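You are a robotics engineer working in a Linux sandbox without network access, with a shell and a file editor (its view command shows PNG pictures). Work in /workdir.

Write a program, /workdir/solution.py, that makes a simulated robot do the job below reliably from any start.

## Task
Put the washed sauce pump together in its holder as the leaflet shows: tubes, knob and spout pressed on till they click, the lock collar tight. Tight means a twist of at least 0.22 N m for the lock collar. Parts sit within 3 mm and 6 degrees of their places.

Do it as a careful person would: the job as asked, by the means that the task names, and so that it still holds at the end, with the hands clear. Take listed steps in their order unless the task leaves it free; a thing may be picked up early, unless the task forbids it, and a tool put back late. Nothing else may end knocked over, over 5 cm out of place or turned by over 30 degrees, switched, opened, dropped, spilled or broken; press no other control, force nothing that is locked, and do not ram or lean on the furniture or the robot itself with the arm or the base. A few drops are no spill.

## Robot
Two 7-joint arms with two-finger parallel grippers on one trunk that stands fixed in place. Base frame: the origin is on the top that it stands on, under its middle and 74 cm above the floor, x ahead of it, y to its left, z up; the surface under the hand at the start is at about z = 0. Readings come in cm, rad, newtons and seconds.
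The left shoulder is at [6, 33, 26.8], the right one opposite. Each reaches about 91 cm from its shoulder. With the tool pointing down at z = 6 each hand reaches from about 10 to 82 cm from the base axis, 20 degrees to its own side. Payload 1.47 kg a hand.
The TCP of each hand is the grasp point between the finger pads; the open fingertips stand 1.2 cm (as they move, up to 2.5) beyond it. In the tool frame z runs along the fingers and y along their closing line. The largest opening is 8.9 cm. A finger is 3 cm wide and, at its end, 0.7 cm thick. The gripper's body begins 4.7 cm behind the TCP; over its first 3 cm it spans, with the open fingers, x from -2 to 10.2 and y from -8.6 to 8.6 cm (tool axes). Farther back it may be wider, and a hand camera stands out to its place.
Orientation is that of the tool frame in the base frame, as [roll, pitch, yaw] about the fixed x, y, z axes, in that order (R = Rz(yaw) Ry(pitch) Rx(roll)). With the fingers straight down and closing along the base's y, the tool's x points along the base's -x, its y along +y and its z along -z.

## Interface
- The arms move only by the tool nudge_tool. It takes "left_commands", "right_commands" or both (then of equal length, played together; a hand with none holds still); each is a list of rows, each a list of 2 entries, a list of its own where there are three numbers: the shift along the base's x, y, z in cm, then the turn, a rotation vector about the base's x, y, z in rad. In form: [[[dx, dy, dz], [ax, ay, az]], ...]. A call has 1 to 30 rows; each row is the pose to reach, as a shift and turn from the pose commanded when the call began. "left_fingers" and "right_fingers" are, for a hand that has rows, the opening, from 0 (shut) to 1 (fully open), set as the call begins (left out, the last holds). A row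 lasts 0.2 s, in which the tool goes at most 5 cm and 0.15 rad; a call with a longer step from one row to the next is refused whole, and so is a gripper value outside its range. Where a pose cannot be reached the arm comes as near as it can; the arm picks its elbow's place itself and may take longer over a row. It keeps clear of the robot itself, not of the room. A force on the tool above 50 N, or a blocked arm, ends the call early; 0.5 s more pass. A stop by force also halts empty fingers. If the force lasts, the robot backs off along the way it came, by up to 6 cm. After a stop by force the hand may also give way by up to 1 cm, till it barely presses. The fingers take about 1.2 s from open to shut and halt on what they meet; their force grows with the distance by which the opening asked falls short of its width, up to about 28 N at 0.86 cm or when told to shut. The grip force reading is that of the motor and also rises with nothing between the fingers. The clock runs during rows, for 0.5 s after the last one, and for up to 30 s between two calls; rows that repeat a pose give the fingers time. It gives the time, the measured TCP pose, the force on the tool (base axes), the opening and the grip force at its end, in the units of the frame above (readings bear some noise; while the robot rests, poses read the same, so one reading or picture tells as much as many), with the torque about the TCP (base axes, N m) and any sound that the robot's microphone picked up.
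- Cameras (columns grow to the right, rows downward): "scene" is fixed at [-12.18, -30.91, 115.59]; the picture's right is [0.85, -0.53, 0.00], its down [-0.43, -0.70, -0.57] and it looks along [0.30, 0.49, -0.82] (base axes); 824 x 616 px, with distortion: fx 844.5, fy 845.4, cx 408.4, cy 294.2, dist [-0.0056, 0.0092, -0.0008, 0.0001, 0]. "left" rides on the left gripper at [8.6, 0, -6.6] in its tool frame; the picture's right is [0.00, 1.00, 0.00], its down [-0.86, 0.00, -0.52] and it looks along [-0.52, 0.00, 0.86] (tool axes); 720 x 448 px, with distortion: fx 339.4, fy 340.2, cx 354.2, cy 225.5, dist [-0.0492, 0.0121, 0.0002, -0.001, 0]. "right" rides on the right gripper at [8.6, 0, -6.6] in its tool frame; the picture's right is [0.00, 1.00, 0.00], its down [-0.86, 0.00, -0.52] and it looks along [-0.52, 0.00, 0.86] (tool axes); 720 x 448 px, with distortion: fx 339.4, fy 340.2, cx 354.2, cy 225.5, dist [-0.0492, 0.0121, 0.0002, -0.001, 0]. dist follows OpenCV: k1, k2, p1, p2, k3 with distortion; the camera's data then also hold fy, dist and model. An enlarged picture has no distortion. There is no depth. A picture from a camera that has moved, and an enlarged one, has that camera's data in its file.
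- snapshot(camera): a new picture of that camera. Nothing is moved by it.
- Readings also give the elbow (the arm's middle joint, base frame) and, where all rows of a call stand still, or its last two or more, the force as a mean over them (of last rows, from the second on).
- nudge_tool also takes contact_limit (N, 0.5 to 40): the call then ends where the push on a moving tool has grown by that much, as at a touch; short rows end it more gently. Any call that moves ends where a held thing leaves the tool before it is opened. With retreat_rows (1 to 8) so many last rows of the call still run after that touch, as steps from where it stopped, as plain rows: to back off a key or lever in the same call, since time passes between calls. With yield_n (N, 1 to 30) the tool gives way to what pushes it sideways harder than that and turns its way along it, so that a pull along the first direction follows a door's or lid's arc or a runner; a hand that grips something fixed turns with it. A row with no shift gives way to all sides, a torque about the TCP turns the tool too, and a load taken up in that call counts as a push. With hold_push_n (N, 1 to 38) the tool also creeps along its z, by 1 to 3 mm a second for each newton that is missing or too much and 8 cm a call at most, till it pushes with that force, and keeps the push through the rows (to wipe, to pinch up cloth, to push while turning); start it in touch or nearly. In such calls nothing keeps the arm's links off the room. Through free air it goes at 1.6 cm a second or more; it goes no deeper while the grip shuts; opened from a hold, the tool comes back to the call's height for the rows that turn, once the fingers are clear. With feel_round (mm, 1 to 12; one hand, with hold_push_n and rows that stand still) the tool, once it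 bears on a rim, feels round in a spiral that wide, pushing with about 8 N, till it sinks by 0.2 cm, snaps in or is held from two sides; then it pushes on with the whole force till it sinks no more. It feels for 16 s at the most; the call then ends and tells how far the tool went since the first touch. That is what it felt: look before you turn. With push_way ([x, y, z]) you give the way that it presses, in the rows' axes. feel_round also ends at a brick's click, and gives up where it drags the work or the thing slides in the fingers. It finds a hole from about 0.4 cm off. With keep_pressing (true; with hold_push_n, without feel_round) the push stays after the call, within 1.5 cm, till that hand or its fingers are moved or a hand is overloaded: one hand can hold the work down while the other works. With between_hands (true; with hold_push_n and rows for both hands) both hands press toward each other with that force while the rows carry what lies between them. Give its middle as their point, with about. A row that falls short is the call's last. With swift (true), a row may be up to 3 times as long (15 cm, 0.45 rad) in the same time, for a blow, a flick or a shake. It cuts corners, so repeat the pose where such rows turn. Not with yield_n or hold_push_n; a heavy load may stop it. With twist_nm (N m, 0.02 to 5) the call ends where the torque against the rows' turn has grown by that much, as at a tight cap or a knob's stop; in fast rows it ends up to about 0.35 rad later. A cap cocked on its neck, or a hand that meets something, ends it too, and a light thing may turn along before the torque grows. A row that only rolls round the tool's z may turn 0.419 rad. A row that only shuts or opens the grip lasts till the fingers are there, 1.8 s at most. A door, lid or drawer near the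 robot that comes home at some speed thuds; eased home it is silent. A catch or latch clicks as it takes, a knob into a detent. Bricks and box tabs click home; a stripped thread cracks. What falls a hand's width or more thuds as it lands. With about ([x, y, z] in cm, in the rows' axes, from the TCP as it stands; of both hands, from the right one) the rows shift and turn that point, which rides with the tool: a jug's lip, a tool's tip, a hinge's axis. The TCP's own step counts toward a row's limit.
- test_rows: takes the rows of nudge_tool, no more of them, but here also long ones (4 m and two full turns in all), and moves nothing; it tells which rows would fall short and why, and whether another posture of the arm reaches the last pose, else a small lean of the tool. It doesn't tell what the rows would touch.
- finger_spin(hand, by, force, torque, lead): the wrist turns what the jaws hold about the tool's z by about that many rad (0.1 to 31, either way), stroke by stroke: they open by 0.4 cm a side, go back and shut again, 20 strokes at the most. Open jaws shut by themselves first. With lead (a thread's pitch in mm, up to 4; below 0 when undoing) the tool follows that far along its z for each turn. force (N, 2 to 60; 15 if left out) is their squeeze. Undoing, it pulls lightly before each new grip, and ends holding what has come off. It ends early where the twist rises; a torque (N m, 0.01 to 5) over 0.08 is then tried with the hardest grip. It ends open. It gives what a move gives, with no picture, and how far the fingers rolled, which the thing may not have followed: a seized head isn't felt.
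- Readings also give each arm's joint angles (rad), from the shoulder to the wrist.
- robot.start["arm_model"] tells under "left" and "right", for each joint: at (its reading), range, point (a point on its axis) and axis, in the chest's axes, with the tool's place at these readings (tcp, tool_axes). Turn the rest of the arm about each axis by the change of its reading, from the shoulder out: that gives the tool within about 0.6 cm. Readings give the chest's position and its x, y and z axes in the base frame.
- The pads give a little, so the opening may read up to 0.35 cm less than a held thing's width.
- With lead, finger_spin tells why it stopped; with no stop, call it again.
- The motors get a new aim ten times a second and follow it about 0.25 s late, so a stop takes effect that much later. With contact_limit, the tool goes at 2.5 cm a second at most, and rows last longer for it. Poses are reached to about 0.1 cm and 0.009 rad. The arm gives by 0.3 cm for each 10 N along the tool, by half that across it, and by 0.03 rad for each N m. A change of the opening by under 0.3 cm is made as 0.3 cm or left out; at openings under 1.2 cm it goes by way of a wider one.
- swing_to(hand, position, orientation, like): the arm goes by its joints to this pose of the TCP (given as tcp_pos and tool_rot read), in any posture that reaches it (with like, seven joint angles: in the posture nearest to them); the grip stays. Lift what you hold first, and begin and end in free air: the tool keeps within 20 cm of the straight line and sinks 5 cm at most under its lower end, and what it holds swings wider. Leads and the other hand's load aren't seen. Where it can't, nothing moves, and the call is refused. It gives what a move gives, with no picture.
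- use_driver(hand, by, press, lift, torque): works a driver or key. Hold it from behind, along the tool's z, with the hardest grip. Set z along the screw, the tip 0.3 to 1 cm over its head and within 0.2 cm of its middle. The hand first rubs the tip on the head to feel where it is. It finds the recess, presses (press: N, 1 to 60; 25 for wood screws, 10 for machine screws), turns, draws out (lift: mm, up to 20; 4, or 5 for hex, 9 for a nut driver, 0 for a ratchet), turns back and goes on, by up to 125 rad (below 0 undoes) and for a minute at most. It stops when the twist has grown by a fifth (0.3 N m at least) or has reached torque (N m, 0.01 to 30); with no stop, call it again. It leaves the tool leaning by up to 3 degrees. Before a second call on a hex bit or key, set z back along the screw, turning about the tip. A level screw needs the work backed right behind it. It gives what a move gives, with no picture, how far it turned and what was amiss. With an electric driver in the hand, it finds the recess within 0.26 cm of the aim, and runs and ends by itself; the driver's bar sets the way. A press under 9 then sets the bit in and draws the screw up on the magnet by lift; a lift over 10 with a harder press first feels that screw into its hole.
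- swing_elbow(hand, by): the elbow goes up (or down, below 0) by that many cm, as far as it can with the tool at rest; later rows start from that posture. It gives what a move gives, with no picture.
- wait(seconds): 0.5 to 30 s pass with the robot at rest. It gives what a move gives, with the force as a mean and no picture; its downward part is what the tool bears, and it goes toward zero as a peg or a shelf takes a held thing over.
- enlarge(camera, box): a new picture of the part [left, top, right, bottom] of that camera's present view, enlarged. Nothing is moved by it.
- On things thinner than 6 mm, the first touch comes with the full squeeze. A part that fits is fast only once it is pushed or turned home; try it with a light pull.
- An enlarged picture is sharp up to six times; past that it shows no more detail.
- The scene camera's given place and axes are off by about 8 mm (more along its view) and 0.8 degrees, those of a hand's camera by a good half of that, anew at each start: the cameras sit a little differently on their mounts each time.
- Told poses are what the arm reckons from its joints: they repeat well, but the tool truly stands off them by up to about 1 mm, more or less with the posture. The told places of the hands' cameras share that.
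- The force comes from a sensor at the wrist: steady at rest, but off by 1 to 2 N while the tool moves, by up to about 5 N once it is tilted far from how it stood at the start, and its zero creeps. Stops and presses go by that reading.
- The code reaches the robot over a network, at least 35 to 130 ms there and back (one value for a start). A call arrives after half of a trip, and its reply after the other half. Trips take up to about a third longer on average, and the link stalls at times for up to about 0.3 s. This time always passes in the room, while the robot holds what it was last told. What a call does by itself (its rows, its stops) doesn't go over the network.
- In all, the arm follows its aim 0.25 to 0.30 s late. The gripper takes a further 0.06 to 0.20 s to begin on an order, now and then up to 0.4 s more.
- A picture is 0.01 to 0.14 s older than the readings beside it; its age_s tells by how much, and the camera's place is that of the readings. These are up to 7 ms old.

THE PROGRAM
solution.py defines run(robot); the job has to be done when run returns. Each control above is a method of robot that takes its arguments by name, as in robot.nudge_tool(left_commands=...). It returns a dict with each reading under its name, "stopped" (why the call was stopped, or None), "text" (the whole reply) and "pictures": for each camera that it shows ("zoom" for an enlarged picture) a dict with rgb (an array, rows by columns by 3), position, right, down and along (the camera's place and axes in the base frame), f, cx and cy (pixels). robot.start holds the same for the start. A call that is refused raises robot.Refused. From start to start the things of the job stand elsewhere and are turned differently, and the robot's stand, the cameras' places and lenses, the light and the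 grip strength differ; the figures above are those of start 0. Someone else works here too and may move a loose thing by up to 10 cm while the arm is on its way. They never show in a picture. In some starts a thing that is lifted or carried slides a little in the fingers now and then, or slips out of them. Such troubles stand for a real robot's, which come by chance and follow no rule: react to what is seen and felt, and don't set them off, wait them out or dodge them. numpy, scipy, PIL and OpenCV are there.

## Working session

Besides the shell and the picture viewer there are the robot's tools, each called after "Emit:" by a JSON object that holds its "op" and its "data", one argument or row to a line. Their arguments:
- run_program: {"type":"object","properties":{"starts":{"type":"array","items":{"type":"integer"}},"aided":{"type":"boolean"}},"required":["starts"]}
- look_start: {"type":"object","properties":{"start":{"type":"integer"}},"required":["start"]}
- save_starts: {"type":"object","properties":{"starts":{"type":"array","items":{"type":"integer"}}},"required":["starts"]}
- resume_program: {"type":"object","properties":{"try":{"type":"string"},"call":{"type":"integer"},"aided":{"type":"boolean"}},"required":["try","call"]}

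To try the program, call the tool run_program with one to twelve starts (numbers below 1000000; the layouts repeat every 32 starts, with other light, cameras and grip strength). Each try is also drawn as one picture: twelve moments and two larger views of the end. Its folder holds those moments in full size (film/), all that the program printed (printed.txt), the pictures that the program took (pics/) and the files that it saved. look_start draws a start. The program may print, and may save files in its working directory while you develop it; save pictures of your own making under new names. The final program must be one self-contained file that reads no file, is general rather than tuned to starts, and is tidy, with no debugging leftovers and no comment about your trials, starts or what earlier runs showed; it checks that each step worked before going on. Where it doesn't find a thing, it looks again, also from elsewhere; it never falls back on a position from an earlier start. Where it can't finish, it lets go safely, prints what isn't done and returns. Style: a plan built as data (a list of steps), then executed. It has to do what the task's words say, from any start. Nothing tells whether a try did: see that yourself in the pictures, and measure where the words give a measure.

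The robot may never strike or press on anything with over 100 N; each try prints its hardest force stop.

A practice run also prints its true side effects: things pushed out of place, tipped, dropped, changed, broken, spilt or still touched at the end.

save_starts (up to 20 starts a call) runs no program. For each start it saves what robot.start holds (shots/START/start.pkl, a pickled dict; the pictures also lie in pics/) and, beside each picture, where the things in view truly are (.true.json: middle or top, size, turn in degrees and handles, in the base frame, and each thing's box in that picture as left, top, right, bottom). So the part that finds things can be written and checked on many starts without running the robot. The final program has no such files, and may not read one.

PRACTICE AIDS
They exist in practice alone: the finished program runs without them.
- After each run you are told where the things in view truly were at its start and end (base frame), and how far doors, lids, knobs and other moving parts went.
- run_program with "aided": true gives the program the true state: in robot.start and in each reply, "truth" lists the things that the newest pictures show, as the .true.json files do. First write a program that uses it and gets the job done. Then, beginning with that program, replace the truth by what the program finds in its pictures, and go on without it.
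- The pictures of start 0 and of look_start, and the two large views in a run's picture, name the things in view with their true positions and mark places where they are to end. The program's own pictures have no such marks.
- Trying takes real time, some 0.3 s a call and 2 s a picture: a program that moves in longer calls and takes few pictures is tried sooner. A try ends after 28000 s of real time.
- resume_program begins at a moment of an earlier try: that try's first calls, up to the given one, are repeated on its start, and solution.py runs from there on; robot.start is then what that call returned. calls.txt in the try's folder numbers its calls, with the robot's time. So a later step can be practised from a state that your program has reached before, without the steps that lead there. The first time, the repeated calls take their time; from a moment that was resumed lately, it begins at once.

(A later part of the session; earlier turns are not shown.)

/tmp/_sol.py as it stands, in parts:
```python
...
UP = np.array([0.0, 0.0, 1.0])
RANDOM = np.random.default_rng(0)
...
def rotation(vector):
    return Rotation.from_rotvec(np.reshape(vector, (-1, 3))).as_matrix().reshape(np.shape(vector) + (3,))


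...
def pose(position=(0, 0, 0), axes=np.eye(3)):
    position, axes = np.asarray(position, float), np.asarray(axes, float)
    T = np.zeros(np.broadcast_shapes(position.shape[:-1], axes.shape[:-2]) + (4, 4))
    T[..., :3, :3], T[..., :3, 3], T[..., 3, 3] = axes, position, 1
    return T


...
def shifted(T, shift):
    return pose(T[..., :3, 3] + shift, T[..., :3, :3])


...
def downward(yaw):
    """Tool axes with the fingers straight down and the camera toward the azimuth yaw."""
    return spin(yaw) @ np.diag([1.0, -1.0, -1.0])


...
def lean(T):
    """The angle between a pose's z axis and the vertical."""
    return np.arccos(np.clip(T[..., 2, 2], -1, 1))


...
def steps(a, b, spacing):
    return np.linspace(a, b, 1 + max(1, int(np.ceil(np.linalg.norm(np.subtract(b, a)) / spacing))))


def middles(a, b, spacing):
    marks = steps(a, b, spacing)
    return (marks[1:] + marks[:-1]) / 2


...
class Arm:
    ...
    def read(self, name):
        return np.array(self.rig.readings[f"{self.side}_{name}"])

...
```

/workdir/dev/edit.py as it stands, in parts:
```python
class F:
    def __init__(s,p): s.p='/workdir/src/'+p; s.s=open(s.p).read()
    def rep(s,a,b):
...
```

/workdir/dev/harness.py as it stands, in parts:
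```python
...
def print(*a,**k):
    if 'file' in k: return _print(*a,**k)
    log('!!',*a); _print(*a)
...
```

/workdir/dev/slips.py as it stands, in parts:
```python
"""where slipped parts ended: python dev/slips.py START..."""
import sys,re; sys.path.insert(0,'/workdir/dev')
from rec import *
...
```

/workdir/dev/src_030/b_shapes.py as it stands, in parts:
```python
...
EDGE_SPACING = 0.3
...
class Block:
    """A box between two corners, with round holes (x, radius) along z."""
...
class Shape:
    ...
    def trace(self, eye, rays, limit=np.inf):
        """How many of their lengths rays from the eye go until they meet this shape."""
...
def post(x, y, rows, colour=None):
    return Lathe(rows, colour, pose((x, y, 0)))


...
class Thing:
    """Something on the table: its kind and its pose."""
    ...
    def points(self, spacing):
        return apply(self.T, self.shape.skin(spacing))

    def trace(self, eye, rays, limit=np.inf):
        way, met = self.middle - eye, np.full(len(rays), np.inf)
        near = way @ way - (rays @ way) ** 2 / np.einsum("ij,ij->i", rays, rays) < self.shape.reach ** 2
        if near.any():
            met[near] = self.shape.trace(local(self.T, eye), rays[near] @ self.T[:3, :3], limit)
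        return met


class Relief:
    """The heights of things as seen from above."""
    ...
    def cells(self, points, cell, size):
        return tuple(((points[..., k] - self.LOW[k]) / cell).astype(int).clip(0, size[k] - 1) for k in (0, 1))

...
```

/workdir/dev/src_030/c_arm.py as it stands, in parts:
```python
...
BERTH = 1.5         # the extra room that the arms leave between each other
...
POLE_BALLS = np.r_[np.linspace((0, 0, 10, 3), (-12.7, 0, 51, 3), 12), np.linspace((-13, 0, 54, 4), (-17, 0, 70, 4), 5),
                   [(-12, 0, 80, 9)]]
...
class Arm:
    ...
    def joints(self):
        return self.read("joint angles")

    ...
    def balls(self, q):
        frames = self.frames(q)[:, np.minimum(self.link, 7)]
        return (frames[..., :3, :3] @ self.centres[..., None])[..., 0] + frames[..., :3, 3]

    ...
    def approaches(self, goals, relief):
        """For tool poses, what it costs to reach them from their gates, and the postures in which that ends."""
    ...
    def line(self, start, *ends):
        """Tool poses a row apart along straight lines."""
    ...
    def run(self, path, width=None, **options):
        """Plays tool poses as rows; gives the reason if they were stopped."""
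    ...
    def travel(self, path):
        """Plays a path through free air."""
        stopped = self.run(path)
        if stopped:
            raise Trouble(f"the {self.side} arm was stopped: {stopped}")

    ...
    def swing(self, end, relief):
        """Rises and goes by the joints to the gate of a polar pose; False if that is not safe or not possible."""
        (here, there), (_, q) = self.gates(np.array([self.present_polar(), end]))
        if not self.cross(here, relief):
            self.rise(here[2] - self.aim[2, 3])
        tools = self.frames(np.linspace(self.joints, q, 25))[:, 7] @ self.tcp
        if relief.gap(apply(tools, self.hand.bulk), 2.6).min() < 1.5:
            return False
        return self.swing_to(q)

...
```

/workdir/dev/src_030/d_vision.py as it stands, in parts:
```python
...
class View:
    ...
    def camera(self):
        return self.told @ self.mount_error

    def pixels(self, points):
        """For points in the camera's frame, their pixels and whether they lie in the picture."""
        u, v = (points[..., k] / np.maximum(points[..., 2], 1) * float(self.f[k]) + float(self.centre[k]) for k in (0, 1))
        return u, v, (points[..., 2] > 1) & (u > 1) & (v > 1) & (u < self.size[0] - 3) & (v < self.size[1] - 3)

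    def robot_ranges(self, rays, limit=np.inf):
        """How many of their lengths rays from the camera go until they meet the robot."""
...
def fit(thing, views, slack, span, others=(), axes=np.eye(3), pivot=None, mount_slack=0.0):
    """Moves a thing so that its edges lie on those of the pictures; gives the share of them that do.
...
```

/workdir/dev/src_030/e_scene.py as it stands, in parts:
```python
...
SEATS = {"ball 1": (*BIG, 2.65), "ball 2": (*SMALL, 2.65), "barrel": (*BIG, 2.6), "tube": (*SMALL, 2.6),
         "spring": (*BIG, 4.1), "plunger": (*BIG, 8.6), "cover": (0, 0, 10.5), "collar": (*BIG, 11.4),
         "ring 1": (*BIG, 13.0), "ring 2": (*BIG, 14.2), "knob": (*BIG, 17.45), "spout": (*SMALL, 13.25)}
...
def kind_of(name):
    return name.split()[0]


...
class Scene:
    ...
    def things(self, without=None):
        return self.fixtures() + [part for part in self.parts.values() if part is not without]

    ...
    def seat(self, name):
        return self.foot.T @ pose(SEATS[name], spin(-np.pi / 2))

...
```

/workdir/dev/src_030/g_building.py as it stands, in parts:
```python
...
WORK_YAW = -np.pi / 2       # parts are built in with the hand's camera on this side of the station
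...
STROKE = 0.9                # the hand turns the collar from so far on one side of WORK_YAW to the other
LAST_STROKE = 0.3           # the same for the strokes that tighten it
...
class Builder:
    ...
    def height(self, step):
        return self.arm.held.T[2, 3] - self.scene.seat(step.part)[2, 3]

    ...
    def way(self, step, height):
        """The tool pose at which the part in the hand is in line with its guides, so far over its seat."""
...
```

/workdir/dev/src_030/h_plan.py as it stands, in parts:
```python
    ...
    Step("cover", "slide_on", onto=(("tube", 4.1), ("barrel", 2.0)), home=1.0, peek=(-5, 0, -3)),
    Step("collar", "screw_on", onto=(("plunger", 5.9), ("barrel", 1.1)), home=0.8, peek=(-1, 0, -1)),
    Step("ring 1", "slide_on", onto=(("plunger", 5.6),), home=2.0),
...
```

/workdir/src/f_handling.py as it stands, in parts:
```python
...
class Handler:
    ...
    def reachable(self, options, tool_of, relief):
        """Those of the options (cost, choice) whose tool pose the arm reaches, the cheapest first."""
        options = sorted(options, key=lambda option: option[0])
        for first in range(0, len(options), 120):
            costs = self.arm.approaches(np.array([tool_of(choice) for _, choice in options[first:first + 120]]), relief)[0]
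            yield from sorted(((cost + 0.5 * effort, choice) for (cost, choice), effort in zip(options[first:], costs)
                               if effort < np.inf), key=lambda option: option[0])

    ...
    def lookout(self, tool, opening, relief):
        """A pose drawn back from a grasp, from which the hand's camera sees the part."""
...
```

```bash
cd /workdir && d=$(ls -d runs/*_start186 | tail -1); ls $d; grep -n -B8 -A8 "out of reach" $d/log.txt | cut -c1-250 | head -60; sed -n 225,232p $d/calls.txt | cut -c1-400
```

```text
calls.txt
film
film.png
log.txt
pics
printed.txt
replies.pkl
solution.py
states.pkl
221-220 t304 nul 1 fingers=0.29 p 43.73 -15.41 4.06 r -2.852 0.452 -1.436 F 0.2 0.1 0.3 M 0.03 0.01 0.0 w 3.55  
222-221 t305 nul 2  p 43.73 -15.44 6.64 r -2.853 0.452 -1.436 F -0.2 0.1 -1.5 M 0.02 -0.02 -0.03 w 3.55  
223-223 t311 nul 23  p 41.6 -11.55 5.86 r 3.14 -1.051 1.132 F 0.1 0.1 -0.9 M -0.05 0.05 0.0 w 3.55  
224-225 enlarge camera=left box=[99, 51, 626, 378]
225-  fit barrel q 0.73 moved [ 0.09 -0.02 -0.12] [ 0.7  0.7 -0.5] at [42.64 -9.48  6.41] lean 1.0 err [ 0.04  0.12 -0.19] tilt 0
226-226 t313 nul 1  p 41.53 -11.57 5.61 r 3.103 -1.044 1.171 F 0.1 0.1 -1.4 M 0.0 0.03 0.0 w 3.55  
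227-227 t316 nul 10 limit=2.5 p 41.55 -11.55 4.17 r 3.107 -1.044 1.169 F 0.3 -0.4 0.6 M 0.02 0.08 0.05 w 3.55 row 10: touch 
228-228 t317 nul 1 fingers=0.58 p 41.55 -11.55 4.16 r 3.107 -1.044 1.169 F 0.3 -0.2 0.3 M 0.0 0.05 0.03 w 5.11  
229:229 t318 nul 3  p 40.36 -13.86 8.23 r 3.107 -1.044 1.169 F 0.1 -0.2 0.2 M 0.01 0.03 0.01 w 5.11  {'left hand out of reach, approached as far as the arm can': 'row 3 (row 3: the arm is stretched; short by 1.0 cm and 0.0 rad)'}
230:!! lay ready (barrel): the left arm was stopped: out of reach
231-== lay_ready barrel call 229 cpu 64
232-== lay_ready plunger call 229 cpu 64
233-== lay_ready spring call 229 cpu 65
234-== lay_ready tube call 229 cpu 65
235-== lay_ready collar call 229 cpu 65
236-== lay_ready ring 1 call 229 cpu 65
237-230 t321 nul 2  p 40.29 -13.91 14.45 r 3.107 -1.042 1.168 F -0.1 0.2 -0.3 M 0.03 0.01 -0.03 w 5.11  
238-231 t322 nul 1 fingers=0.52 p 40.3 -13.89 14.48 r 3.105 -1.044 1.169 F 0.2 0.0 0.2 M -0.01 0.04 0.01 w 4.59  
225 312.1 s enlarge
226 313.1 s nudge_tool
227 315.6 s nudge_tool
228 316.8 s nudge_tool
229 318.1 s nudge_tool
230 320.6 s nudge_tool
231 321.6 s nudge_tool
232 321.8 s test_rows
```

```bash
cd /workdir && grep -h "LOWER collar" runs/0{1,2,3}*/log.txt | awk '{print $3,$5}' | sort -k2 -n | tr '\n' ';'; echo; d=$(ls -d runs/*_start185 | tail -1); awk '/== screw_on/{f=1} f{print; n++} n>62{exit}' $d/log.txt | cut -c1-200
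```

```text
True 0.43;True 0.48;True 0.49;True 0.50;True 0.51;True 0.51;True 0.51;True 0.52;True 0.52;True 0.53;True 0.53;True 0.54;True 0.56;True 0.58;True 0.60;True 0.61;True 0.61;True 0.64;True 0.64;True 0.64;True 0.66;True 0.66;True 0.68;True 0.69;True 0.74;True 0.76;False 0.86;False 5.93;
== screw_on collar call 371 cpu 63
373 t527 nul 16  p 21.04 -20.55 9.49 r -3.136 -0.011 0.003 F -0.1 -0.5 0.6 M 0.07 -0.02 -0.01 w 6.84  
  APPROACH collar True w 4.7 open 6.7 tilt 0
375 enlarge camera=left box=[250, 148, 470, 284]
  fit collar q 0.63 moved [ 0.07 -0.05  0.03] [ 0.4 -0.   0.7] at [ 21.04 -20.43   0.88] lean 0.4 err [ 0.34 -0.13 -0.02] tilt 0
  fit collar q 0.63 moved [-0.02 -0.    0.  ] [-0.   0.   0.8] at [ 21.02 -20.43   0.85] lean 0.0 err [ 0.32 -0.13 -0.05] tilt 0
  shown collar 0.61 sight 0.58 views 1
376 t530 nul 2 limit=4 p 21.07 -20.54 5.46 r -3.136 -0.01 0.03 F -0.2 -0.3 0.2 M 0.05 -0.04 0.0 w 6.84  
377 t531 nul 1  p 21.0 -20.46 5.32 r -3.136 -0.01 0.03 F -0.3 -0.3 0.3 M 0.06 -0.05 0.0 w 6.84  
378 t533 nul 7 limit=4 p 21.04 -20.53 2.92 r -3.136 -0.01 0.028 F -0.2 -0.3 0.3 M 0.06 -0.04 0.0 w 6.84  
379 t535 nul 1 fingers=0.42 p 21.07 -20.57 2.92 r -3.14 -0.012 0.028 F -0.2 -0.1 0.3 M 0.08 -0.05 0.0 w 4.56  
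381 enlarge camera=left box=[208, 208, 519, 401]
  fit collar q 0.72 moved [-0.21 -0.05 -0.  ] [ 0. -0. -0.] at [ 20.98 -20.68   0.84] lean 0.2 err [ 0.18 -0.08 -0.06] tilt 0
382 t538 nul 2  p 21.09 -20.53 5.43 r -3.14 -0.012 0.03 F -0.2 -0.4 -0.5 M 0.07 -0.04 -0.01 w 4.56  
384 t544 nul 26  p 30.16 4.01 24.33 r 3.14 -0.021 -1.573 F 0.1 -0.9 -0.2 M 0.13 -0.03 -0.01 w 4.56  
386 enlarge camera=left box=[137, 123, 591, 405]
  fit collar q 0.75 moved [ 0.01  0.01 -0.  ] [-0.5  0.  -0.1] at [30.16  4.14 22.21] lean 1.1 err [ 0.06 -0.16  0.01] tilt 1
  fit plunger q 0.71 moved [ 0.01 -0.14 -0.  ] [ 0.2  0.  -0. ] at [30.14  3.24 13.6 ] lean 0.2 err [ 0.14 -0.06 -0.  ] tilt 0
  fit barrel q 0.61 moved [-0.03 -0.06 -0.  ] [ 0.3 -0.2 -0. ] at [30.1   3.34  7.54] lean 1.3 err [ 0.1  -0.06 -0.06] tilt 0
387 t546 nul 2  p 30.17 2.81 23.11 r -3.142 -0.018 -1.571 F -0.4 -0.4 -0.5 M 0.07 -0.07 0.0 w 4.52  
  LINEUP collar [0. 0. 0.] held [30.13  3.04 20.18] targets [30.14  3.23] [30.11  3.24] load y 0.04
388 t548 nul 4 limit=3 p 30.2 2.83 22.22 r -3.142 -0.018 -1.571 F -0.2 -0.4 -0.3 M 0.07 -0.04 0.0 w 4.52  
389 t549 nul 4 limit=3 p 30.25 2.95 21.4 r -3.142 -0.018 -1.571 F -0.3 -0.4 -0.5 M 0.07 -0.05 0.0 w 4.52  
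390 t550 nul 3 limit=3 p 30.14 2.99 20.8 r -3.142 -0.018 -1.571 F -0.3 -0.5 -0.4 M 0.09 -0.06 0.0 w 4.52  
391 t554 nul 14 limit=3 p 30.16 2.97 17.39 r -3.142 -0.018 -1.571 F -0.3 -0.4 -0.6 M 0.08 -0.05 0.0 w 4.52  
392 t555 nul 4 limit=3 p 30.16 2.97 16.65 r -3.142 -0.018 -1.571 F -0.5 -0.6 -0.3 M 0.1 -0.08 0.0 w 4.52  
393 t556 nul 4 limit=3 p 30.17 3.0 15.99 r -3.142 -0.018 -1.571 F -0.5 -0.6 -0.3 M 0.11 -0.07 -0.01 w 4.52  
394 t558 nul 10 limit=3 p 30.11 3.04 15.67 r -3.142 -0.018 -1.571 F -0.6 -0.6 -0.3 M 0.11 -0.08 -0.01 w 4.52 row 4: touch 
395 t559 nul 3  p 30.11 3.05 15.51 r -3.142 -0.018 -1.571 F -1.0 -0.1 -0.5 M 0.12 -0.06 -0.01 w 4.52  
396 t560 nul 3  p 30.12 3.02 15.4 r -3.142 -0.018 -1.571 F -0.7 -0.4 -0.4 M 0.08 -0.06 0.0 w 4.52  
397 t562 nul 8 limit=3 p 30.16 3.06 15.16 r -3.14 -0.007 -1.573 F -0.4 -0.1 0.6 M 0.03 0.02 -0.03 w 4.52 row 3: touch 
398 t563 nul 3  p 30.16 3.06 15.16 r -3.14 -0.007 -1.573 F -0.8 0.4 2.7 M 0.07 0.05 -0.02 w 4.52  
399 t564 nul 3  p 30.17 3.08 15.16 r 3.142 -0.009 -1.573 F -1.8 -1.5 4.2 M 0.08 0.11 0.0 w 4.52  
400 t565 nul 3  p 30.17 3.02 15.15 r 3.141 0.0 -1.573 F -1.2 0.1 5.7 M 0.13 0.03 0.02 w 4.52  
401 t567 nul 3  p 30.18 3.01 15.15 r 3.141 0.0 -1.573 F -1.7 0.7 7.7 M 0.17 0.06 0.01 w 4.52  
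402 t568 nul 3  p 30.18 3.02 15.15 r 3.141 -0.002 -1.573 F -1.7 0.3 11.1 M 0.22 0.13 0.01 w 4.52  
  RIM collar [-0.83  0.56] height 0.83 held [30.14  3.3 ]
403 t569 nul 1  p 30.16 3.05 16.23 r -3.136 -0.004 -1.572 F -0.8 -0.6 1.0 M 0.12 -0.1 -0.01 w 4.52  
404 t570 nul 2 limit=3 p 30.04 3.22 15.9 r -3.141 0.0 -1.573 F -0.4 -0.5 -0.4 M 0.07 -0.07 0.0 w 4.52  
405 t571 nul 10 limit=3 p 30.08 3.13 15.62 r -3.141 0.0 -1.571 F -0.4 -0.5 -0.6 M 0.08 -0.06 0.0 w 4.52 row 3: touch 
406 t572 nul 3  p 30.05 3.13 15.5 r -3.141 0.0 -1.573 F -0.3 -0.6 -0.5 M 0.1 -0.06 0.0 w 4.52  
407 t573 nul 3  p 30.07 3.12 15.36 r -3.141 0.0 -1.573 F -0.4 -0.8 -0.2 M 0.13 -0.07 0.0 w 4.52  
408 t574 nul 8 limit=3 p 30.03 3.09 15.16 r -3.141 0.002 -1.571 F 0.1 -0.7 0.5 M 0.16 -0.04 0.02 w 4.52 row 3: touch 
409 t576 nul 3  p 30.05 3.07 15.16 r 3.14 0.004 -1.571 F -1.6 1.8 3.4 M 0.2 0.01 0.01 w 4.52  
410 t577 nul 3  p 30.04 3.07 15.16 r -3.141 0.004 -1.571 F 0.0 1.9 4.7 M 0.25 0.0 -0.01 w 4.52  
411 t578 nul 3  p 30.04 3.08 15.16 r -3.141 0.002 -1.573 F -0.9 0.1 6.0 M 0.21 0.04 0.01 w 4.52  
412 t580 nul 3  p 30.04 3.1 15.16 r -3.14 -0.002 -1.573 F -1.2 -0.2 9.2 M 0.19 0.09 0.01 w 4.52  
  RIM collar [-0.82  0.57] height 0.84 held [30.01  3.38]
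413 t580 nul 1  p 29.96 3.07 16.11 r 3.135 -0.007 -1.571 F -0.3 -0.4 -0.7 M 0.11 -0.06 -0.01 w 4.52  
414 t582 nul 11 limit=3 p 29.97 3.09 15.62 r 3.137 -0.005 -1.573 F 0.4 -0.1 0.7 M 0.15 -0.12 0.0 w 4.52 row 4: touch 
415 t583 nul 3  p 29.97 3.14 15.48 r 3.135 -0.005 -1.571 F -0.2 0.1 -0.4 M 0.13 -0.08 0.01 w 4.52  
416 t584 nul 3  p 29.95 3.11 15.42 r 3.138 -0.003 -1.571 F 1.4 1.4 0.9 M 0.17 -0.13 0.0 w 4.52  
417 t586 nul 3  p 29.95 3.13 15.28 r 3.135 -0.007 -1.573 F -0.3 -0.4 -0.3 M 0.08 -0.07 0.0 w 4.52  
418 t587 nul 8 limit=3 p 29.9 3.11 15.2 r 3.141 -0.003 -1.573 F -1.3 -0.9 0.4 M 0.09 -0.13 0.0 w 4.52 row 2: touch 
419 t588 nul 3  p 29.87 3.12 15.2 r -3.14 -0.005 -1.571 F 1.4 0.9 2.6 M 0.11 -0.17 0.01 w 4.52  
420 t589 nul 3  p 29.88 3.1 15.19 r -3.14 -0.003 -1.571 F -0.3 0.9 5.2 M 0.16 -0.14 0.02 w 4.52  
421 t591 nul 3  p 29.9 3.12 15.19 r 3.141 -0.005 -1.573 F -1.4 -0.3 6.7 M 0.13 -0.06 0.0 w 4.52  
422 t592 nul 3  p 29.9 3.12 15.19 r 3.141 -0.005 -1.573 F -0.6 0.9 8.6 M 0.16 -0.04 -0.01 w 4.52  
  RIM collar [-0.73  0.69] height 0.87 held [29.86  3.39]
423 t593 nul 1  p 29.79 3.24 16.09 r 3.142 -0.007 -1.571 F -0.5 -0.8 -0.1 M 0.12 -0.12 0.0 w 4.52  
424 t594 nul 11 limit=3 p 29.78 3.32 15.19 r 3.14 -0.005 -1.571 F 0.7 -1.2 -2.3 M 0.1 -0.05 0.0 w 4.52 row 6: touch 
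425 t596 nul 3  p 29.79 3.31 15.19 r 3.14 -0.005 -1.571 F -0.8 0.1 2.5 M 0.16 -0.02 0.0 w 4.52  
426 t597 nul 3  p 29.8 3.3 15.19 r 3.14 -0.003 -1.571 F -1.2 0.7 4.6 M 0.19 0.03 0.0 w 4.52  
```

```bash
cd /workdir && grep -H "RIM collar" runs/0{1,2,3}*/log.txt | cut -c1-120; nproc; df -h /workdir | tail -1; du -sh runs
```

```text
runs/030_start185/log.txt:  RIM collar [-0.83  0.56] height 0.83 held [30.14  3.3 ]
runs/030_start185/log.txt:  RIM collar [-0.82  0.57] height 0.84 held [30.01  3.38]
runs/030_start185/log.txt:  RIM collar [-0.73  0.69] height 0.87 held [29.86  3.39]
runs/030_start185/log.txt:  RIM collar [-0.83  0.56] height 0.86 held [29.74  3.55]
runs/030_start185/log.txt:  RIM collar [-0.95  0.31] height 1.21 held [30.04  3.24]
runs/030_start187/log.txt:  RIM collar [-0.77 -0.64] height 5.93 held [30.22 33.8 ]
2
/dev/vda        252G  5.6G   76G   7% /
4.0G	runs
```

```bash
cd /workdir && d=$(ls -d runs/*_start185 | tail -1); awk '/== screw_on/{f=1} f{n++; if(n>62)print} n>125{exit}' $d/log.txt | cut -c1-200; for d in runs/02[34]*/ runs/030*/; do echo -n "$d "; awk '/== screw_on/{f=1} f&&/LOWER collar/{print prev; exit} /^[0-9]/{prev=$0}' $d/log.txt | cut -c1-130; done
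```

```text
426 t597 nul 3  p 29.8 3.3 15.19 r 3.14 -0.003 -1.571 F -1.2 0.7 4.6 M 0.19 0.03 0.0 w 4.52  
427 t598 nul 3  p 29.81 3.28 15.19 r 3.138 -0.003 -1.571 F -0.9 -0.3 6.1 M 0.23 0.08 0.01 w 4.52  
428 t600 nul 3  p 29.81 3.28 15.19 r 3.138 -0.003 -1.571 F -1.4 0.5 8.3 M 0.24 0.11 0.0 w 4.52  
429 t601 nul 3  p 29.78 3.28 15.18 r -3.142 -0.005 -1.571 F 0.3 0.6 9.0 M 0.24 0.09 0.0 w 4.52  
  RIM collar [-0.83  0.56] height 0.86 held [29.74  3.55]
  LOWER collar False height 0.86 held [29.74  3.55] trim [-0.42  0.35  0.  ]
430 t603 nul 7  p 30.12 4.16 24.31 r 3.14 -0.005 -1.571 F -0.2 -0.5 -0.7 M 0.08 -0.03 0.0 w 4.52  
432 enlarge camera=left box=[135, 118, 595, 405]
  fit collar q 0.68 moved [-0.    0.   -0.28] [-1.5 -0.  -0. ] at [30.13  4.29 21.94] lean 1.7 err [ 0.03 -0.21  0.04] tilt 2
  fit plunger q 0.68 moved [-0.22  0.01 -0.  ] [-0.6 -0.3  0. ] at [29.92  3.25 13.6 ] lean 0.5 err [ 0.12 -0.15 -0.  ] tilt 0
  fit barrel q 0.46 moved [-0.06 -0.   -0.  ] [-0.  -0.3 -0. ] at [30.04  3.34  7.54] lean 1.3 err [ 0.24 -0.06 -0.06] tilt 2
433 t605 nul 2  p 29.92 2.88 23.4 r 3.142 0.026 -1.571 F -0.3 -0.7 -0.3 M 0.11 -0.05 0.01 w 4.52  
  LINEUP collar [0. 0. 0.] held [29.88  3.23 20.21] targets [29.9   3.28] [30.03  3.23] load y 0.04
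434 t607 nul 5 limit=3 p 29.89 2.93 22.43 r 3.142 0.026 -1.571 F -0.2 -0.6 -0.3 M 0.1 -0.03 0.0 w 4.52  
435 t608 nul 4 limit=3 p 29.91 2.91 21.63 r 3.142 0.026 -1.571 F -0.2 -0.4 -0.5 M 0.07 -0.03 0.0 w 4.52  
436 t610 nul 3 limit=3 p 29.96 2.93 20.98 r 3.142 0.026 -1.571 F -0.3 -0.7 -0.4 M 0.11 -0.05 0.0 w 4.52  
437 t613 nul 14 limit=3 p 29.96 2.93 17.62 r 3.142 0.026 -1.571 F -0.1 -0.6 -0.2 M 0.1 -0.03 0.01 w 4.52  
438 t614 nul 4 limit=3 p 30.0 2.89 16.83 r 3.142 0.026 -1.571 F -0.4 -0.4 -0.3 M 0.07 -0.04 0.0 w 4.52  
439 t616 nul 3 limit=3 p 30.09 2.89 16.17 r 3.142 0.026 -1.571 F -0.6 -0.3 -0.4 M 0.06 -0.07 0.0 w 4.52  
440 t617 nul 10 limit=3 p 30.09 2.9 15.81 r 3.14 0.026 -1.571 F -0.5 -0.2 0.7 M 0.11 -0.02 -0.01 w 4.52 row 4: touch 
441 t618 nul 3  p 30.1 2.88 15.81 r 3.14 0.026 -1.571 F -0.7 0.0 2.8 M 0.16 0.02 0.0 w 4.52  
442 t620 nul 3  p 30.11 2.87 15.81 r 3.139 0.028 -1.571 F -1.3 0.7 4.9 M 0.21 0.06 0.01 w 4.52  
443 t621 nul 3  p 30.11 2.87 15.81 r 3.14 0.026 -1.571 F -0.9 -0.3 6.2 M 0.23 0.07 0.01 w 4.52  
444 t622 nul 3  p 30.09 2.9 15.81 r 3.142 0.025 -1.57 F -0.5 -1.1 7.5 M 0.2 0.08 0.01 w 4.52  
445 t623 nul 3  p 30.09 2.9 15.8 r 3.14 0.023 -1.57 F -1.4 0.0 11.5 M 0.23 0.17 0.01 w 4.52  
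  RIM collar [-0.95  0.31] height 1.21 held [30.04  3.24]
446 t624 nul 1  p 29.81 2.89 16.66 r 3.142 0.023 -1.57 F -0.6 -0.8 -0.6 M 0.14 -0.09 -0.01 w 4.52  
447 t625 nul 3 limit=3 p 29.95 2.9 16.13 r -3.142 0.021 -1.569 F -0.3 -0.6 -0.3 M 0.11 -0.05 0.0 w 4.52  
448 t627 nul 10 limit=3 p 29.91 2.95 15.69 r -3.142 0.023 -1.569 F -0.7 -0.3 0.2 M 0.11 -0.06 0.0 w 4.52 row 4: touch 
449 t628 nul 3  p 29.91 2.95 15.68 r 3.142 0.021 -1.569 F -0.7 -0.5 0.4 M 0.12 -0.06 0.0 w 4.52  
450 t629 nul 3  p 29.91 2.94 15.66 r 3.14 0.025 -1.571 F -1.7 0.8 4.5 M 0.19 0.05 0.0 w 4.52  
451 t630 nul 3  p 29.89 2.97 15.33 r 3.142 0.021 -1.569 F -1.0 0.0 -0.4 M 0.14 -0.08 -0.01 w 4.52  
  LOWER collar True height 0.74 held [29.85  3.3 ] trim [-0.13  0.07  0.  ]
452 t632 nul 3  p 29.85 3.03 15.27 r 3.142 0.021 -1.569 F -0.2 -0.6 -0.7 M 0.1 -0.06 0.0 w 4.52  
453 t633 nul 3  p 29.86 3.02 15.23 r 3.142 0.021 -1.569 F 0.2 -0.9 1.6 M 0.12 0.0 0.0 w 4.52  
454 t634 nul 3  p 29.86 3.02 15.23 r 3.14 0.021 -1.569 F -0.2 -0.3 2.6 M 0.1 0.03 0.0 w 4.52  
455 t638 nul 15 nm=0.13 p 29.59 3.17 15.17 r 3.135 0.018 -2.471 F -1.3 0.2 5.9 M 0.31 0.1 0.04 w 4.52  
456 t640 nul 1 fingers=0.6 p 29.59 3.19 15.16 r 3.135 0.018 -2.471 F -0.4 -0.4 0.2 M 0.07 -0.06 0.0 w 5.4  
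457 t643 nul 15  p 30.05 3.43 14.31 r 3.138 -0.002 -0.679 F -0.1 -0.3 0.3 M 0.05 -0.01 0.0 w 5.4  
458 t645 nul 1 fingers=0.42 p 30.08 3.41 14.35 r 3.136 0.0 -0.681 F -2.0 -1.8 0.9 M 0.01 0.09 -0.01 w 4.68  
459 t651 nul 30 nm=0.13 p 30.06 3.4 14.27 r 3.136 -0.002 -2.477 F -1.4 1.4 0.7 M 0.17 -0.01 0.01 w 4.68  
460 t653 nul 1 fingers=0.62 p 30.06 3.4 14.28 r -3.138 -0.003 -2.477 F -0.3 -0.3 0.2 M 0.06 -0.05 0.0 w 5.52  
461 t656 nul 15  p 30.09 3.42 14.29 r 3.14 -0.003 -0.675 F -0.2 -0.6 -0.1 M 0.11 -0.03 0.0 w 5.52  
462 t658 nul 1 fingers=0.42 p 30.1 3.39 14.36 r -3.142 -0.003 -0.675 F 0.3 -0.4 0.1 M 0.08 -0.05 0.0 w 4.6  
463 t664 nul 30 nm=0.13 p 30.07 3.39 14.26 r 3.138 -0.003 -2.475 F -1.0 0.1 2.9 M 0.11 -0.02 0.04 w 4.6  
464 t665 nul 1 fingers=0.62 p 30.07 3.38 14.17 r 3.138 -0.003 -2.475 F -0.4 -0.6 0.1 M 0.1 -0.06 0.0 w 5.56  
465 t669 nul 15  p 30.15 3.43 14.32 r 3.14 0.002 -0.675 F -0.2 -0.5 0.3 M 0.08 -0.03 0.0 w 5.56  
466 t670 nul 1 fingers=0.42 p 30.15 3.42 14.32 r 3.14 0.002 -0.675 F -0.4 -0.8 0.6 M 0.08 -0.03 0.0 w 4.68  
467 t678 nul 30 nm=0.13 p 30.08 3.42 14.25 r 3.14 -0.003 -2.475 F -0.6 -0.4 0.4 M 0.06 -0.07 0.03 w 4.68  
468 t678 nul 1 fingers=0.62 p 30.08 3.42 14.25 r 3.14 -0.003 -2.473 F -0.3 -0.5 0.3 M 0.08 -0.06 0.01 w 5.48  
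469 t682 nul 15  p 30.07 3.45 14.3 r 3.138 -0.001 -0.676 F -0.5 -0.3 0.2 M 0.06 -0.09 0.01 w 5.52  
470 t684 nul 1 fingers=0.42 p 30.08 3.45 14.31 r 3.138 -0.001 -0.676 F -0.6 -0.4 0.6 M 0.07 -0.1 0.02 w 4.64  
471 t690 nul 30 nm=0.13 p 30.08 3.45 14.25 r 3.138 -0.004 -2.473 F -1.1 0.5 2.7 M 0.11 -0.04 0.02 w 4.64  
472 t691 nul 1 fingers=0.62 p 30.06 3.44 14.26 r 3.138 -0.004 -2.473 F -0.4 -0.5 0.2 M 0.08 -0.07 0.0 w 5.48  
473 t695 nul 15  p 30.05 3.43 14.31 r 3.14 0.0 -0.679 F -0.4 -0.5 0.1 M 0.09 -0.07 0.0 w 5.48  
474 t696 nul 1 fingers=0.42 p 30.05 3.43 14.31 r 3.14 0.0 -0.679 F -0.2 -0.3 0.3 M 0.09 -0.06 0.0 w 4.6  
475 t703 nul 30 nm=0.13 p 30.05 3.44 14.25 r 3.142 -0.005 -2.479 F -0.7 -0.5 0.3 M 0.07 -0.07 0.04 w 4.6  
476 t704 nul 1 fingers=0.62 p 30.05 3.44 14.24 r 3.142 -0.005 -2.479 F -0.3 -0.4 0.4 M 0.08 -0.06 0.01 w 5.56  
477 t708 nul 15  p 30.03 3.37 14.36 r 3.136 -0.005 -0.675 F -0.2 -0.4 0.0 M 0.07 -0.03 0.0 w 5.56  
478 t709 nul 1 fingers=0.42 p 30.05 3.38 14.38 r 3.138 -0.005 -0.675 F 0.5 0.4 0.4 M 0.08 -0.07 0.01 w 4.68  
479 t716 nul 30 nm=0.13 p 30.03 3.39 14.32 r 3.138 -0.005 -2.473 F -0.9 0.8 3.0 M 0.09 -0.05 0.04 w 4.68  
480 t717 nul 1 fingers=0.62 p 30.05 3.4 14.21 r 3.138 -0.005 -2.475 F -0.6 -0.3 0.1 M 0.06 -0.11 0.0 w 5.52  
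481 t720 nul 15  p 30.05 3.4 14.32 r 3.14 0.0 -0.679 F -0.5 -0.5 0.3 M 0.09 -0.09 0.0 w 5.52  
482 t722 nul 1 fingers=0.42 p 30.15 3.43 14.33 r 3.138 0.0 -0.681 F -0.4 -0.4 0.0 M 0.06 -0.06 0.0 w 4.56  
runs/023_start174/ runs/023_start176/ 381 t533 nul 10 limit=3 p 29.93 3.64 14.86 r 3.14 0.001 -1.571 F -0.1 0.0 0.3 M -0.05 0.01 0.01 w 4.69 row 7: touch 
runs/023_start177/ 440 t575 nul 10 limit=3 p 30.05 3.66 14.72 r 3.136 0.009 -1.579 F -0.8 -0.9 0.5 M 0.07 0.04 -0.03 w 4.6 row 6: touch 
runs/023_start178/ 392 t522 nul 10 limit=3 p 29.86 3.61 14.76 r 3.141 0.013 -1.567 F 0.3 -1.0 0.9 M 0.02 -0.01 0.02 w 4.6 row 6: touch 
runs/024_start179/ 398 t548 nul 10 limit=3 p 29.9 3.16 14.74 r 3.137 -0.004 -1.579 F 0.4 0.4 0.4 M -0.05 0.04 -0.01 w 4.64 row 6: touch 
runs/024_start180/ 379 t533 nul 11 limit=3 p 29.82 3.62 14.86 r -3.14 0.005 -1.573 F -0.7 -1.8 0.4 M 0.08 -0.23 0.01 w 4.65 row 8: touch 
runs/024_start181/ 425 t614 nul 3  p 24.91 8.26 14.74 r 3.141 0.014 -1.567 F -0.4 -0.5 -1.1 M 0.02 0.05 0.01 w 4.68  
runs/024_start182/ 589 t852 nul 3  p 25.16 8.39 14.91 r -3.142 0.012 -1.576 F -0.5 -0.4 -0.2 M 0.08 -0.09 0.0 w 4.67  
runs/024_start183/ 775 t1084 nul 7 limit=3 p 30.14 33.22 14.96 r -3.141 0.002 -1.58 F -0.1 0.2 0.1 M 0.09 0.03 0.01 w 4.68 row 3: touch 
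runs/030_start184/ 362 t508 nul 3  p 29.86 3.39 14.95 r 3.14 0.005 -1.568 F 0.3 0.5 -0.3 M -0.01 -0.04 0.0 w 4.68  
runs/030_start185/ 429 t601 nul 3  p 29.78 3.28 15.18 r -3.142 -0.005 -1.571 F 0.3 0.6 9.0 M 0.24 0.09 0.0 w 4.52  
runs/030_start186/ 482 t669 nul 3  p 30.1 3.33 14.86 r 3.142 0.01 -1.565 F -0.8 -0.1 0.0 M 0.0 -0.03 0.0 w 4.55  
runs/030_start187/ 449 t629 nul 3  p 30.15 33.65 14.82 r -3.14 0.01 -1.567 F -0.1 -0.4 -0.8 M 0.07 -0.07 -0.01 w 4.52  
runs/030_start189/ 585 t804 nul 10 limit=3 p 29.8 33.7 14.67 r -3.135 0.012 -1.566 F 0.1 0.6 0.6 M -0.12 -0.03 0.02 w 4.61 row 6: touch 
runs/030_start190/ 458 t597 nul 3  p 29.78 3.05 14.86 r 3.142 0.005 -1.571 F -0.3 0.0 -0.4 M 0.03 -0.08 0.02 w 4.69  
runs/030_start191/ 495 t700 nul 10 limit=3 p 29.83 3.67 14.73 r 3.14 0.0 -1.573 F 0.3 -0.8 -0.3 M -0.02 -0.03 -0.01 w 4.68 row 6: touch 
runs/030_start220/ 425 t584 nul 3  p 30.17 3.63 14.88 r 3.14 0.018 -1.569 F 0.1 0.2 -0.4 M -0.08 0.03 0.01 w 4.68  
```

```bash
cd /workdir && cp -r src dev/src_031_pre && awk 'length>120{print FILENAME":"FNR": "length}' src/*.py | wc -l; awk 'length>120{print FILENAME":"FNR": "length": "$0}' src/*.py; cat src/[a-z]_*.py > /tmp/clean.py; python - <<'E'
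import ast,re,collections
src=open('/tmp/clean.py').read(); t=ast.parse(src)
names=collections.Counter(re.findall(r'[A-Za-z_]\w*',re.sub(r'#.*','',src)))
defs=set()
for n in ast.walk(t):
    if isinstance(n,(ast.FunctionDef,ast.ClassDef)): defs.add(n.name)
    if isinstance(n,ast.Name) and isinstance(n.ctx,ast.Store): defs.add(n.id)
    if isinstance(n,ast.Attribute) and isinstance(n.ctx,ast.Store): defs.add(n.attr)
print('once:',[d for d in defs if names[d]==1])
for f in ast.walk(t):
    if isinstance(f,ast.FunctionDef):
        st={n.id for n in ast.walk(f) if isinstance(n,ast.Name) and isinstance(n.ctx,ast.Store)}|{a.arg for a in f.args.args}
        ld={n.id for n in ast.walk(f) if isinstance(n,ast.Name) and isinstance(n.ctx,ast.Load)}
        u=st-ld-{'_','self'}
        if u: print(f.name,u)
E
```

```text
19
src/b_shapes.py:87: 121:             along = middles(self.low[k], self.high[k], max(1.5 * EDGE_SPACING, np.ptp([self.low[k], self.high[k]]) / 40))
src/b_shapes.py:195: 122:                      post(6.5, 16, [(0.8, 1.9, 1.55), (2.3, 1.9, 1.55)]), post(6.5, 24, [(0.8, 0.65, 0), (2.3, 0.65, 0)]),
src/b_shapes.py:199: 125:     "plates": Shape(Block((-4.04, -7.05, 0), (4.04, 7.05, 0.2), "blue"), Block((-7.5, 12.5, 0), (17.5, 27.5, 0.66), "blue")),
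src/b_shapes.py:257: 129:         return self.CELL * cv2.distanceTransform(free.astype(np.uint8), cv2.DIST_L2, 3)[self.cells(points, self.CELL, self.SIZE)]
src/c_arm.py:390: 121:         return np.r_[other.balls(other.joints[None])[0], POLE_BALLS[:, :3]], np.r_[other.radii + BERTH, POLE_BALLS[:, 3]]
src/d_vision.py:31: 124:     """For each direction and then for any, the distance of each pixel from an edge of that direction, in quarter pixels."""
src/d_vision.py:72: 122:         u, v = (points[..., k] / np.maximum(points[..., 2], 1) * float(self.f[k]) + float(self.centre[k]) for k in (0, 1))
src/d_vision.py:92: 125:                 drawn[key] = (thing.trace(self.camera[:3, 3], rays) if thing else self.robot_ranges(rays)).astype(np.float16)
src/e_scene.py:64: 122:         return [Thing(kind_of(name), self.seat(name)) for name in itertools.takewhile(lambda name: name != before, SEATS)]
src/e_scene.py:227: 121:         """Fits the thing in the hand to a picture; slack is in tool axes.  False if the picture does not bear it out."""
src/f_handling.py:129: 129:     costs = np.repeat(costs, 2)[:, None] + 1.5 * (np.pi - lean(tools)) + 3 * np.abs(tools[..., 2, 1]) + 1.2 * lifts + (lifts > 0)
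src/f_handling.py:170: 127:     tools = pose(axes=rotation(RANDOM.normal(0, 0.45, (count, 3)) * [1, 1, 0]) @ downward(RANDOM.uniform(0, 2 * np.pi, count)))
src/f_handling.py:197: 123:             costs = self.arm.approaches(np.array([tool_of(choice) for _, choice in options[first:first + 120]]), relief)[0]
src/f_handling.py:203: 123:         own, other = (np.linalg.norm((spots - arm.shoulder)[..., :2], axis=-1) for arm in (self.arm, self.scene.rig.right))
src/f_handling.py:343: 126:         for _, tool in itertools.islice(self.reachable(zip(costs, tools), lambda tool: shifted(tool, -1.5 * UP), relief), 10):
src/f_handling.py:402: 123:         arm.travel(arm.line(arm.aim, shifted(arm.aim, 2.5 * UP), self.lookout(arm.aim, arm.width, Relief(scene.things()))))
src/g_building.py:151: 123:         if fit(seen, [view], [shift, shift, 0.01, tilt, tilt, 0.01], shift + 8 * tilt, others, pivot=thing.T[:3, 3]) > 0.3:
src/g_building.py:194: 125:             if not arm.run([self.way(step, height) for height in steps(self.height(step), stop, 0.25)[1:]], contact_limit=3):
src/g_building.py:377: 124:             grip = pose(seat + 2.9 * UP, self.scene.foot.T[:3, :3] @ downward(WORK_YAW + (LAST_STROKE if snug else STROKE)))
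once: ['__str__']
swing {'there'}
```

```bash
cd /workdir && cat dev/edit.py && cat > /tmp/ed1.py <<'E'
import sys; sys.path.insert(0,'/workdir/dev')
def rep(f,a,b):
    p='/workdir/src/'+f; s=open(p).read(); assert s.count(a)==1,(f,a,s.count(a)); open(p,'w').write(s.replace(a,b))
rep('b_shapes.py','''            along = middles(self.low[k], self.high[k], max(1.5 * EDGE_SPACING, np.ptp([self.low[k], self.high[k]]) / 40))
''','''            along = middles(self.low[k], self.high[k], max(1.5 * EDGE_SPACING, (self.high - self.low)[k] / 40))
''')
rep('b_shapes.py','''(2.3, 1.9, 1.55)]), post(6.5, 24,''','''(2.3, 1.9, 1.55)]),
                     post(6.5, 24,''')
rep('b_shapes.py','''0.2), "blue"), Block((-7.5''','''0.2), "blue"),
                    Block((-7.5''')
rep('b_shapes.py','''        return self.CELL * cv2.distanceTransform(free.astype(np.uint8), cv2.DIST_L2, 3)[self.cells(points, self.CELL, self.SIZE)]
''','''        distances = cv2.distanceTransform(free.astype(np.uint8), cv2.DIST_L2, 3)
        return self.CELL * distances[self.cells(points, self.CELL, self.SIZE)]
''')
rep('c_arm.py','''        return np.r_[other.balls(other.joints[None])[0], POLE_BALLS[:, :3]], np.r_[other.radii + BERTH, POLE_BALLS[:, 3]]
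''','''        centres = other.balls(other.joints[None])[0]
        return np.r_[centres, POLE_BALLS[:, :3]], np.r_[other.radii + BERTH, POLE_BALLS[:, 3]]
''')
rep('c_arm.py','(here, there), (_, q) =','(here, _), (_, q) =')
rep('d_vision.py','''"""For each direction and then for any, the distance of each pixel from an edge of that direction, in quarter pixels."""''',
'''"""For each direction and then for any, how many quarter pixels each pixel lies from such an edge."""''')
rep('d_vision.py','''        u, v = (points[..., k] / np.maximum(points[..., 2], 1) * float(self.f[k]) + float(self.centre[k]) for k in (0, 1))
''','''        depth = np.maximum(points[..., 2], 1)
        u, v = (points[..., k] / depth * float(self.f[k]) + float(self.centre[k]) for k in (0, 1))
''')
rep('d_vision.py','''                drawn[key] = (thing.trace(self.camera[:3, 3], rays) if thing else self.robot_ranges(rays)).astype(np.float16)
''','''                ranges = thing.trace(self.camera[:3, 3], rays) if thing else self.robot_ranges(rays)
                drawn[key] = ranges.astype(np.float16)
''')
rep('e_scene.py','''        return [Thing(kind_of(name), self.seat(name)) for name in itertools.takewhile(lambda name: name != before, SEATS)]
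''','''        names = itertools.takewhile(lambda name: name != before, SEATS)
        return [Thing(kind_of(name), self.seat(name)) for name in names]
''')
rep('e_scene.py','''"""Fits the thing in the hand to a picture; slack is in tool axes.  False if the picture does not bear it out."""''',
'''"""Fits the thing in the hand to a picture, with slack in tool axes; False if it does not fit."""''')
rep('f_handling.py','''    costs = np.repeat(costs, 2)[:, None] + 1.5 * (np.pi - lean(tools)) + 3 * np.abs(tools[..., 2, 1]) + 1.2 * lifts + (lifts > 0)
''','''    costs = (np.repeat(costs, 2)[:, None] + 1.5 * (np.pi - lean(tools)) + 3 * np.abs(tools[..., 2, 1])
             + 1.2 * lifts + (lifts > 0))
''')
rep('f_handling.py','''    tools = pose(axes=rotation(RANDOM.normal(0, 0.45, (count, 3)) * [1, 1, 0]) @ downward(RANDOM.uniform(0, 2 * np.pi, count)))
''','''    tilts = rotation(RANDOM.normal(0, 0.45, (count, 3)) * [1, 1, 0])
    tools = pose(axes=tilts @ downward(RANDOM.uniform(0, 2 * np.pi, count)))
''')
rep('f_handling.py','''            costs = self.arm.approaches(np.array([tool_of(choice) for _, choice in options[first:first + 120]]), relief)[0]
''','''            tools = np.array([tool_of(choice) for _, choice in options[first:first + 120]])
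            costs = self.arm.approaches(tools, relief)[0]
''')
rep('f_handling.py','''        own, other = (np.linalg.norm((spots - arm.shoulder)[..., :2], axis=-1) for arm in (self.arm, self.scene.rig.right))
''','''        own, other = (np.linalg.norm((spots - arm.shoulder)[..., :2], axis=-1)
                      for arm in (self.arm, self.scene.rig.right))
''')
rep('f_handling.py','''        for _, tool in itertools.islice(self.reachable(zip(costs, tools), lambda tool: shifted(tool, -1.5 * UP), relief), 10):
''','''        options = self.reachable(zip(costs, tools), lambda tool: shifted(tool, -1.5 * UP), relief)
        for _, tool in itertools.islice(options, 10):
''')
rep('f_handling.py','''        arm.travel(arm.line(arm.aim, shifted(arm.aim, 2.5 * UP), self.lookout(arm.aim, arm.width, Relief(scene.things()))))
''','''        lookout = self.lookout(arm.aim, arm.width, Relief(scene.things()))
        arm.travel(arm.line(arm.aim, shifted(arm.aim, 2.5 * UP), lookout))
''')
rep('g_building.py','''        if fit(seen, [view], [shift, shift, 0.01, tilt, tilt, 0.01], shift + 8 * tilt, others, pivot=thing.T[:3, 3]) > 0.3:
''','''        slack = [shift, shift, 0.01, tilt, tilt, 0.01]
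        if fit(seen, [view], slack, shift + 8 * tilt, others, pivot=thing.T[:3, 3]) > 0.3:
''')
rep('g_building.py','''            if not arm.run([self.way(step, height) for height in steps(self.height(step), stop, 0.25)[1:]], contact_limit=3):
''','''            path = [self.way(step, height) for height in steps(self.height(step), stop, 0.25)[1:]]
            if not arm.run(path, contact_limit=3):
''')
rep('g_building.py','''            grip = pose(seat + 2.9 * UP, self.scene.foot.T[:3, :3] @ downward(WORK_YAW + (LAST_STROKE if snug else STROKE)))
''','''            yaw = WORK_YAW + (LAST_STROKE if snug else STROKE)
            grip = pose(seat + 2.9 * UP, self.scene.foot.T[:3, :3] @ downward(yaw))
''')
rep('h_plan.py','("barrel", 1.1)), home=0.8,','("barrel", 1.1)), home=0.95,')
E
python /tmp/ed1.py; awk 'length>120{print FILENAME":"FNR": "length": "$0}' src/*.py; bash dev/build.sh; cat start0/pics/000_scene.json | head -30; ls; ls dev
```

```text
class F:
    def __init__(s,p): s.p='/workdir/src/'+p; s.s=open(s.p).read()
    def rep(s,a,b):
        assert s.s.count(a)==1,(a,s.s.count(a)); s.s=s.s.replace(a,b); s.save()
    def between(s,a,b,new):
        assert s.s.count(a)==1,(a,s.s.count(a))
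        i=s.s.index(a); j=len(s.s) if b is None else s.s.index(b,i+1); s.s=s.s[:i]+new+s.s[j:]; s.save()
    def save(s): open(s.p,'w').write(s.s)
{"position": [-12.18, -30.91, 115.59], "right": [0.8499, -0.527, 0.0], "down": [-0.4317, -0.6962, -0.5735], "along": [0.3022, 0.4874, -0.8192], "f": 844.5, "cx": 408.4, "cy": 294.2, "fy": 845.4, "dist": [-0.0056, 0.0092, -0.0008, 0.0001, 0], "model": "radial", "age_s": 0.068}__pycache__
dev
pics
runs
shots
solution.py
src
start0
__pycache__
armfit.py
ba0.pkl
ba0.py
base0.py
build.sh
chk.py
collect.py
data.py
dims.py
drops.py
e1.py
e2.py
e3.py
e4.py
e5.py
edit.py
fin.py
findall.sh
findtest.py
found
harness.py
lib.py
m0.png
m1.png
m2.png
meas.py
meas2.py
mech.py
montage.py
plantest.py
proto.py
rec.py
res1.py
resume.py
rim.py
scores.py
slips.py
spoutyaw.py
src_020
src_030
src_031_pre
sttest.py
sum.py
surv.py
synth.py
t1.py
td1.py
topdown.py
truthscene.py
tw.py
v1.py
v2.py
vis.py
x.sh
x1.py
```

```bash
cd /workdir && grep -l CRASH runs/*/log.txt
```

```text
runs/025_start188/log.txt
```

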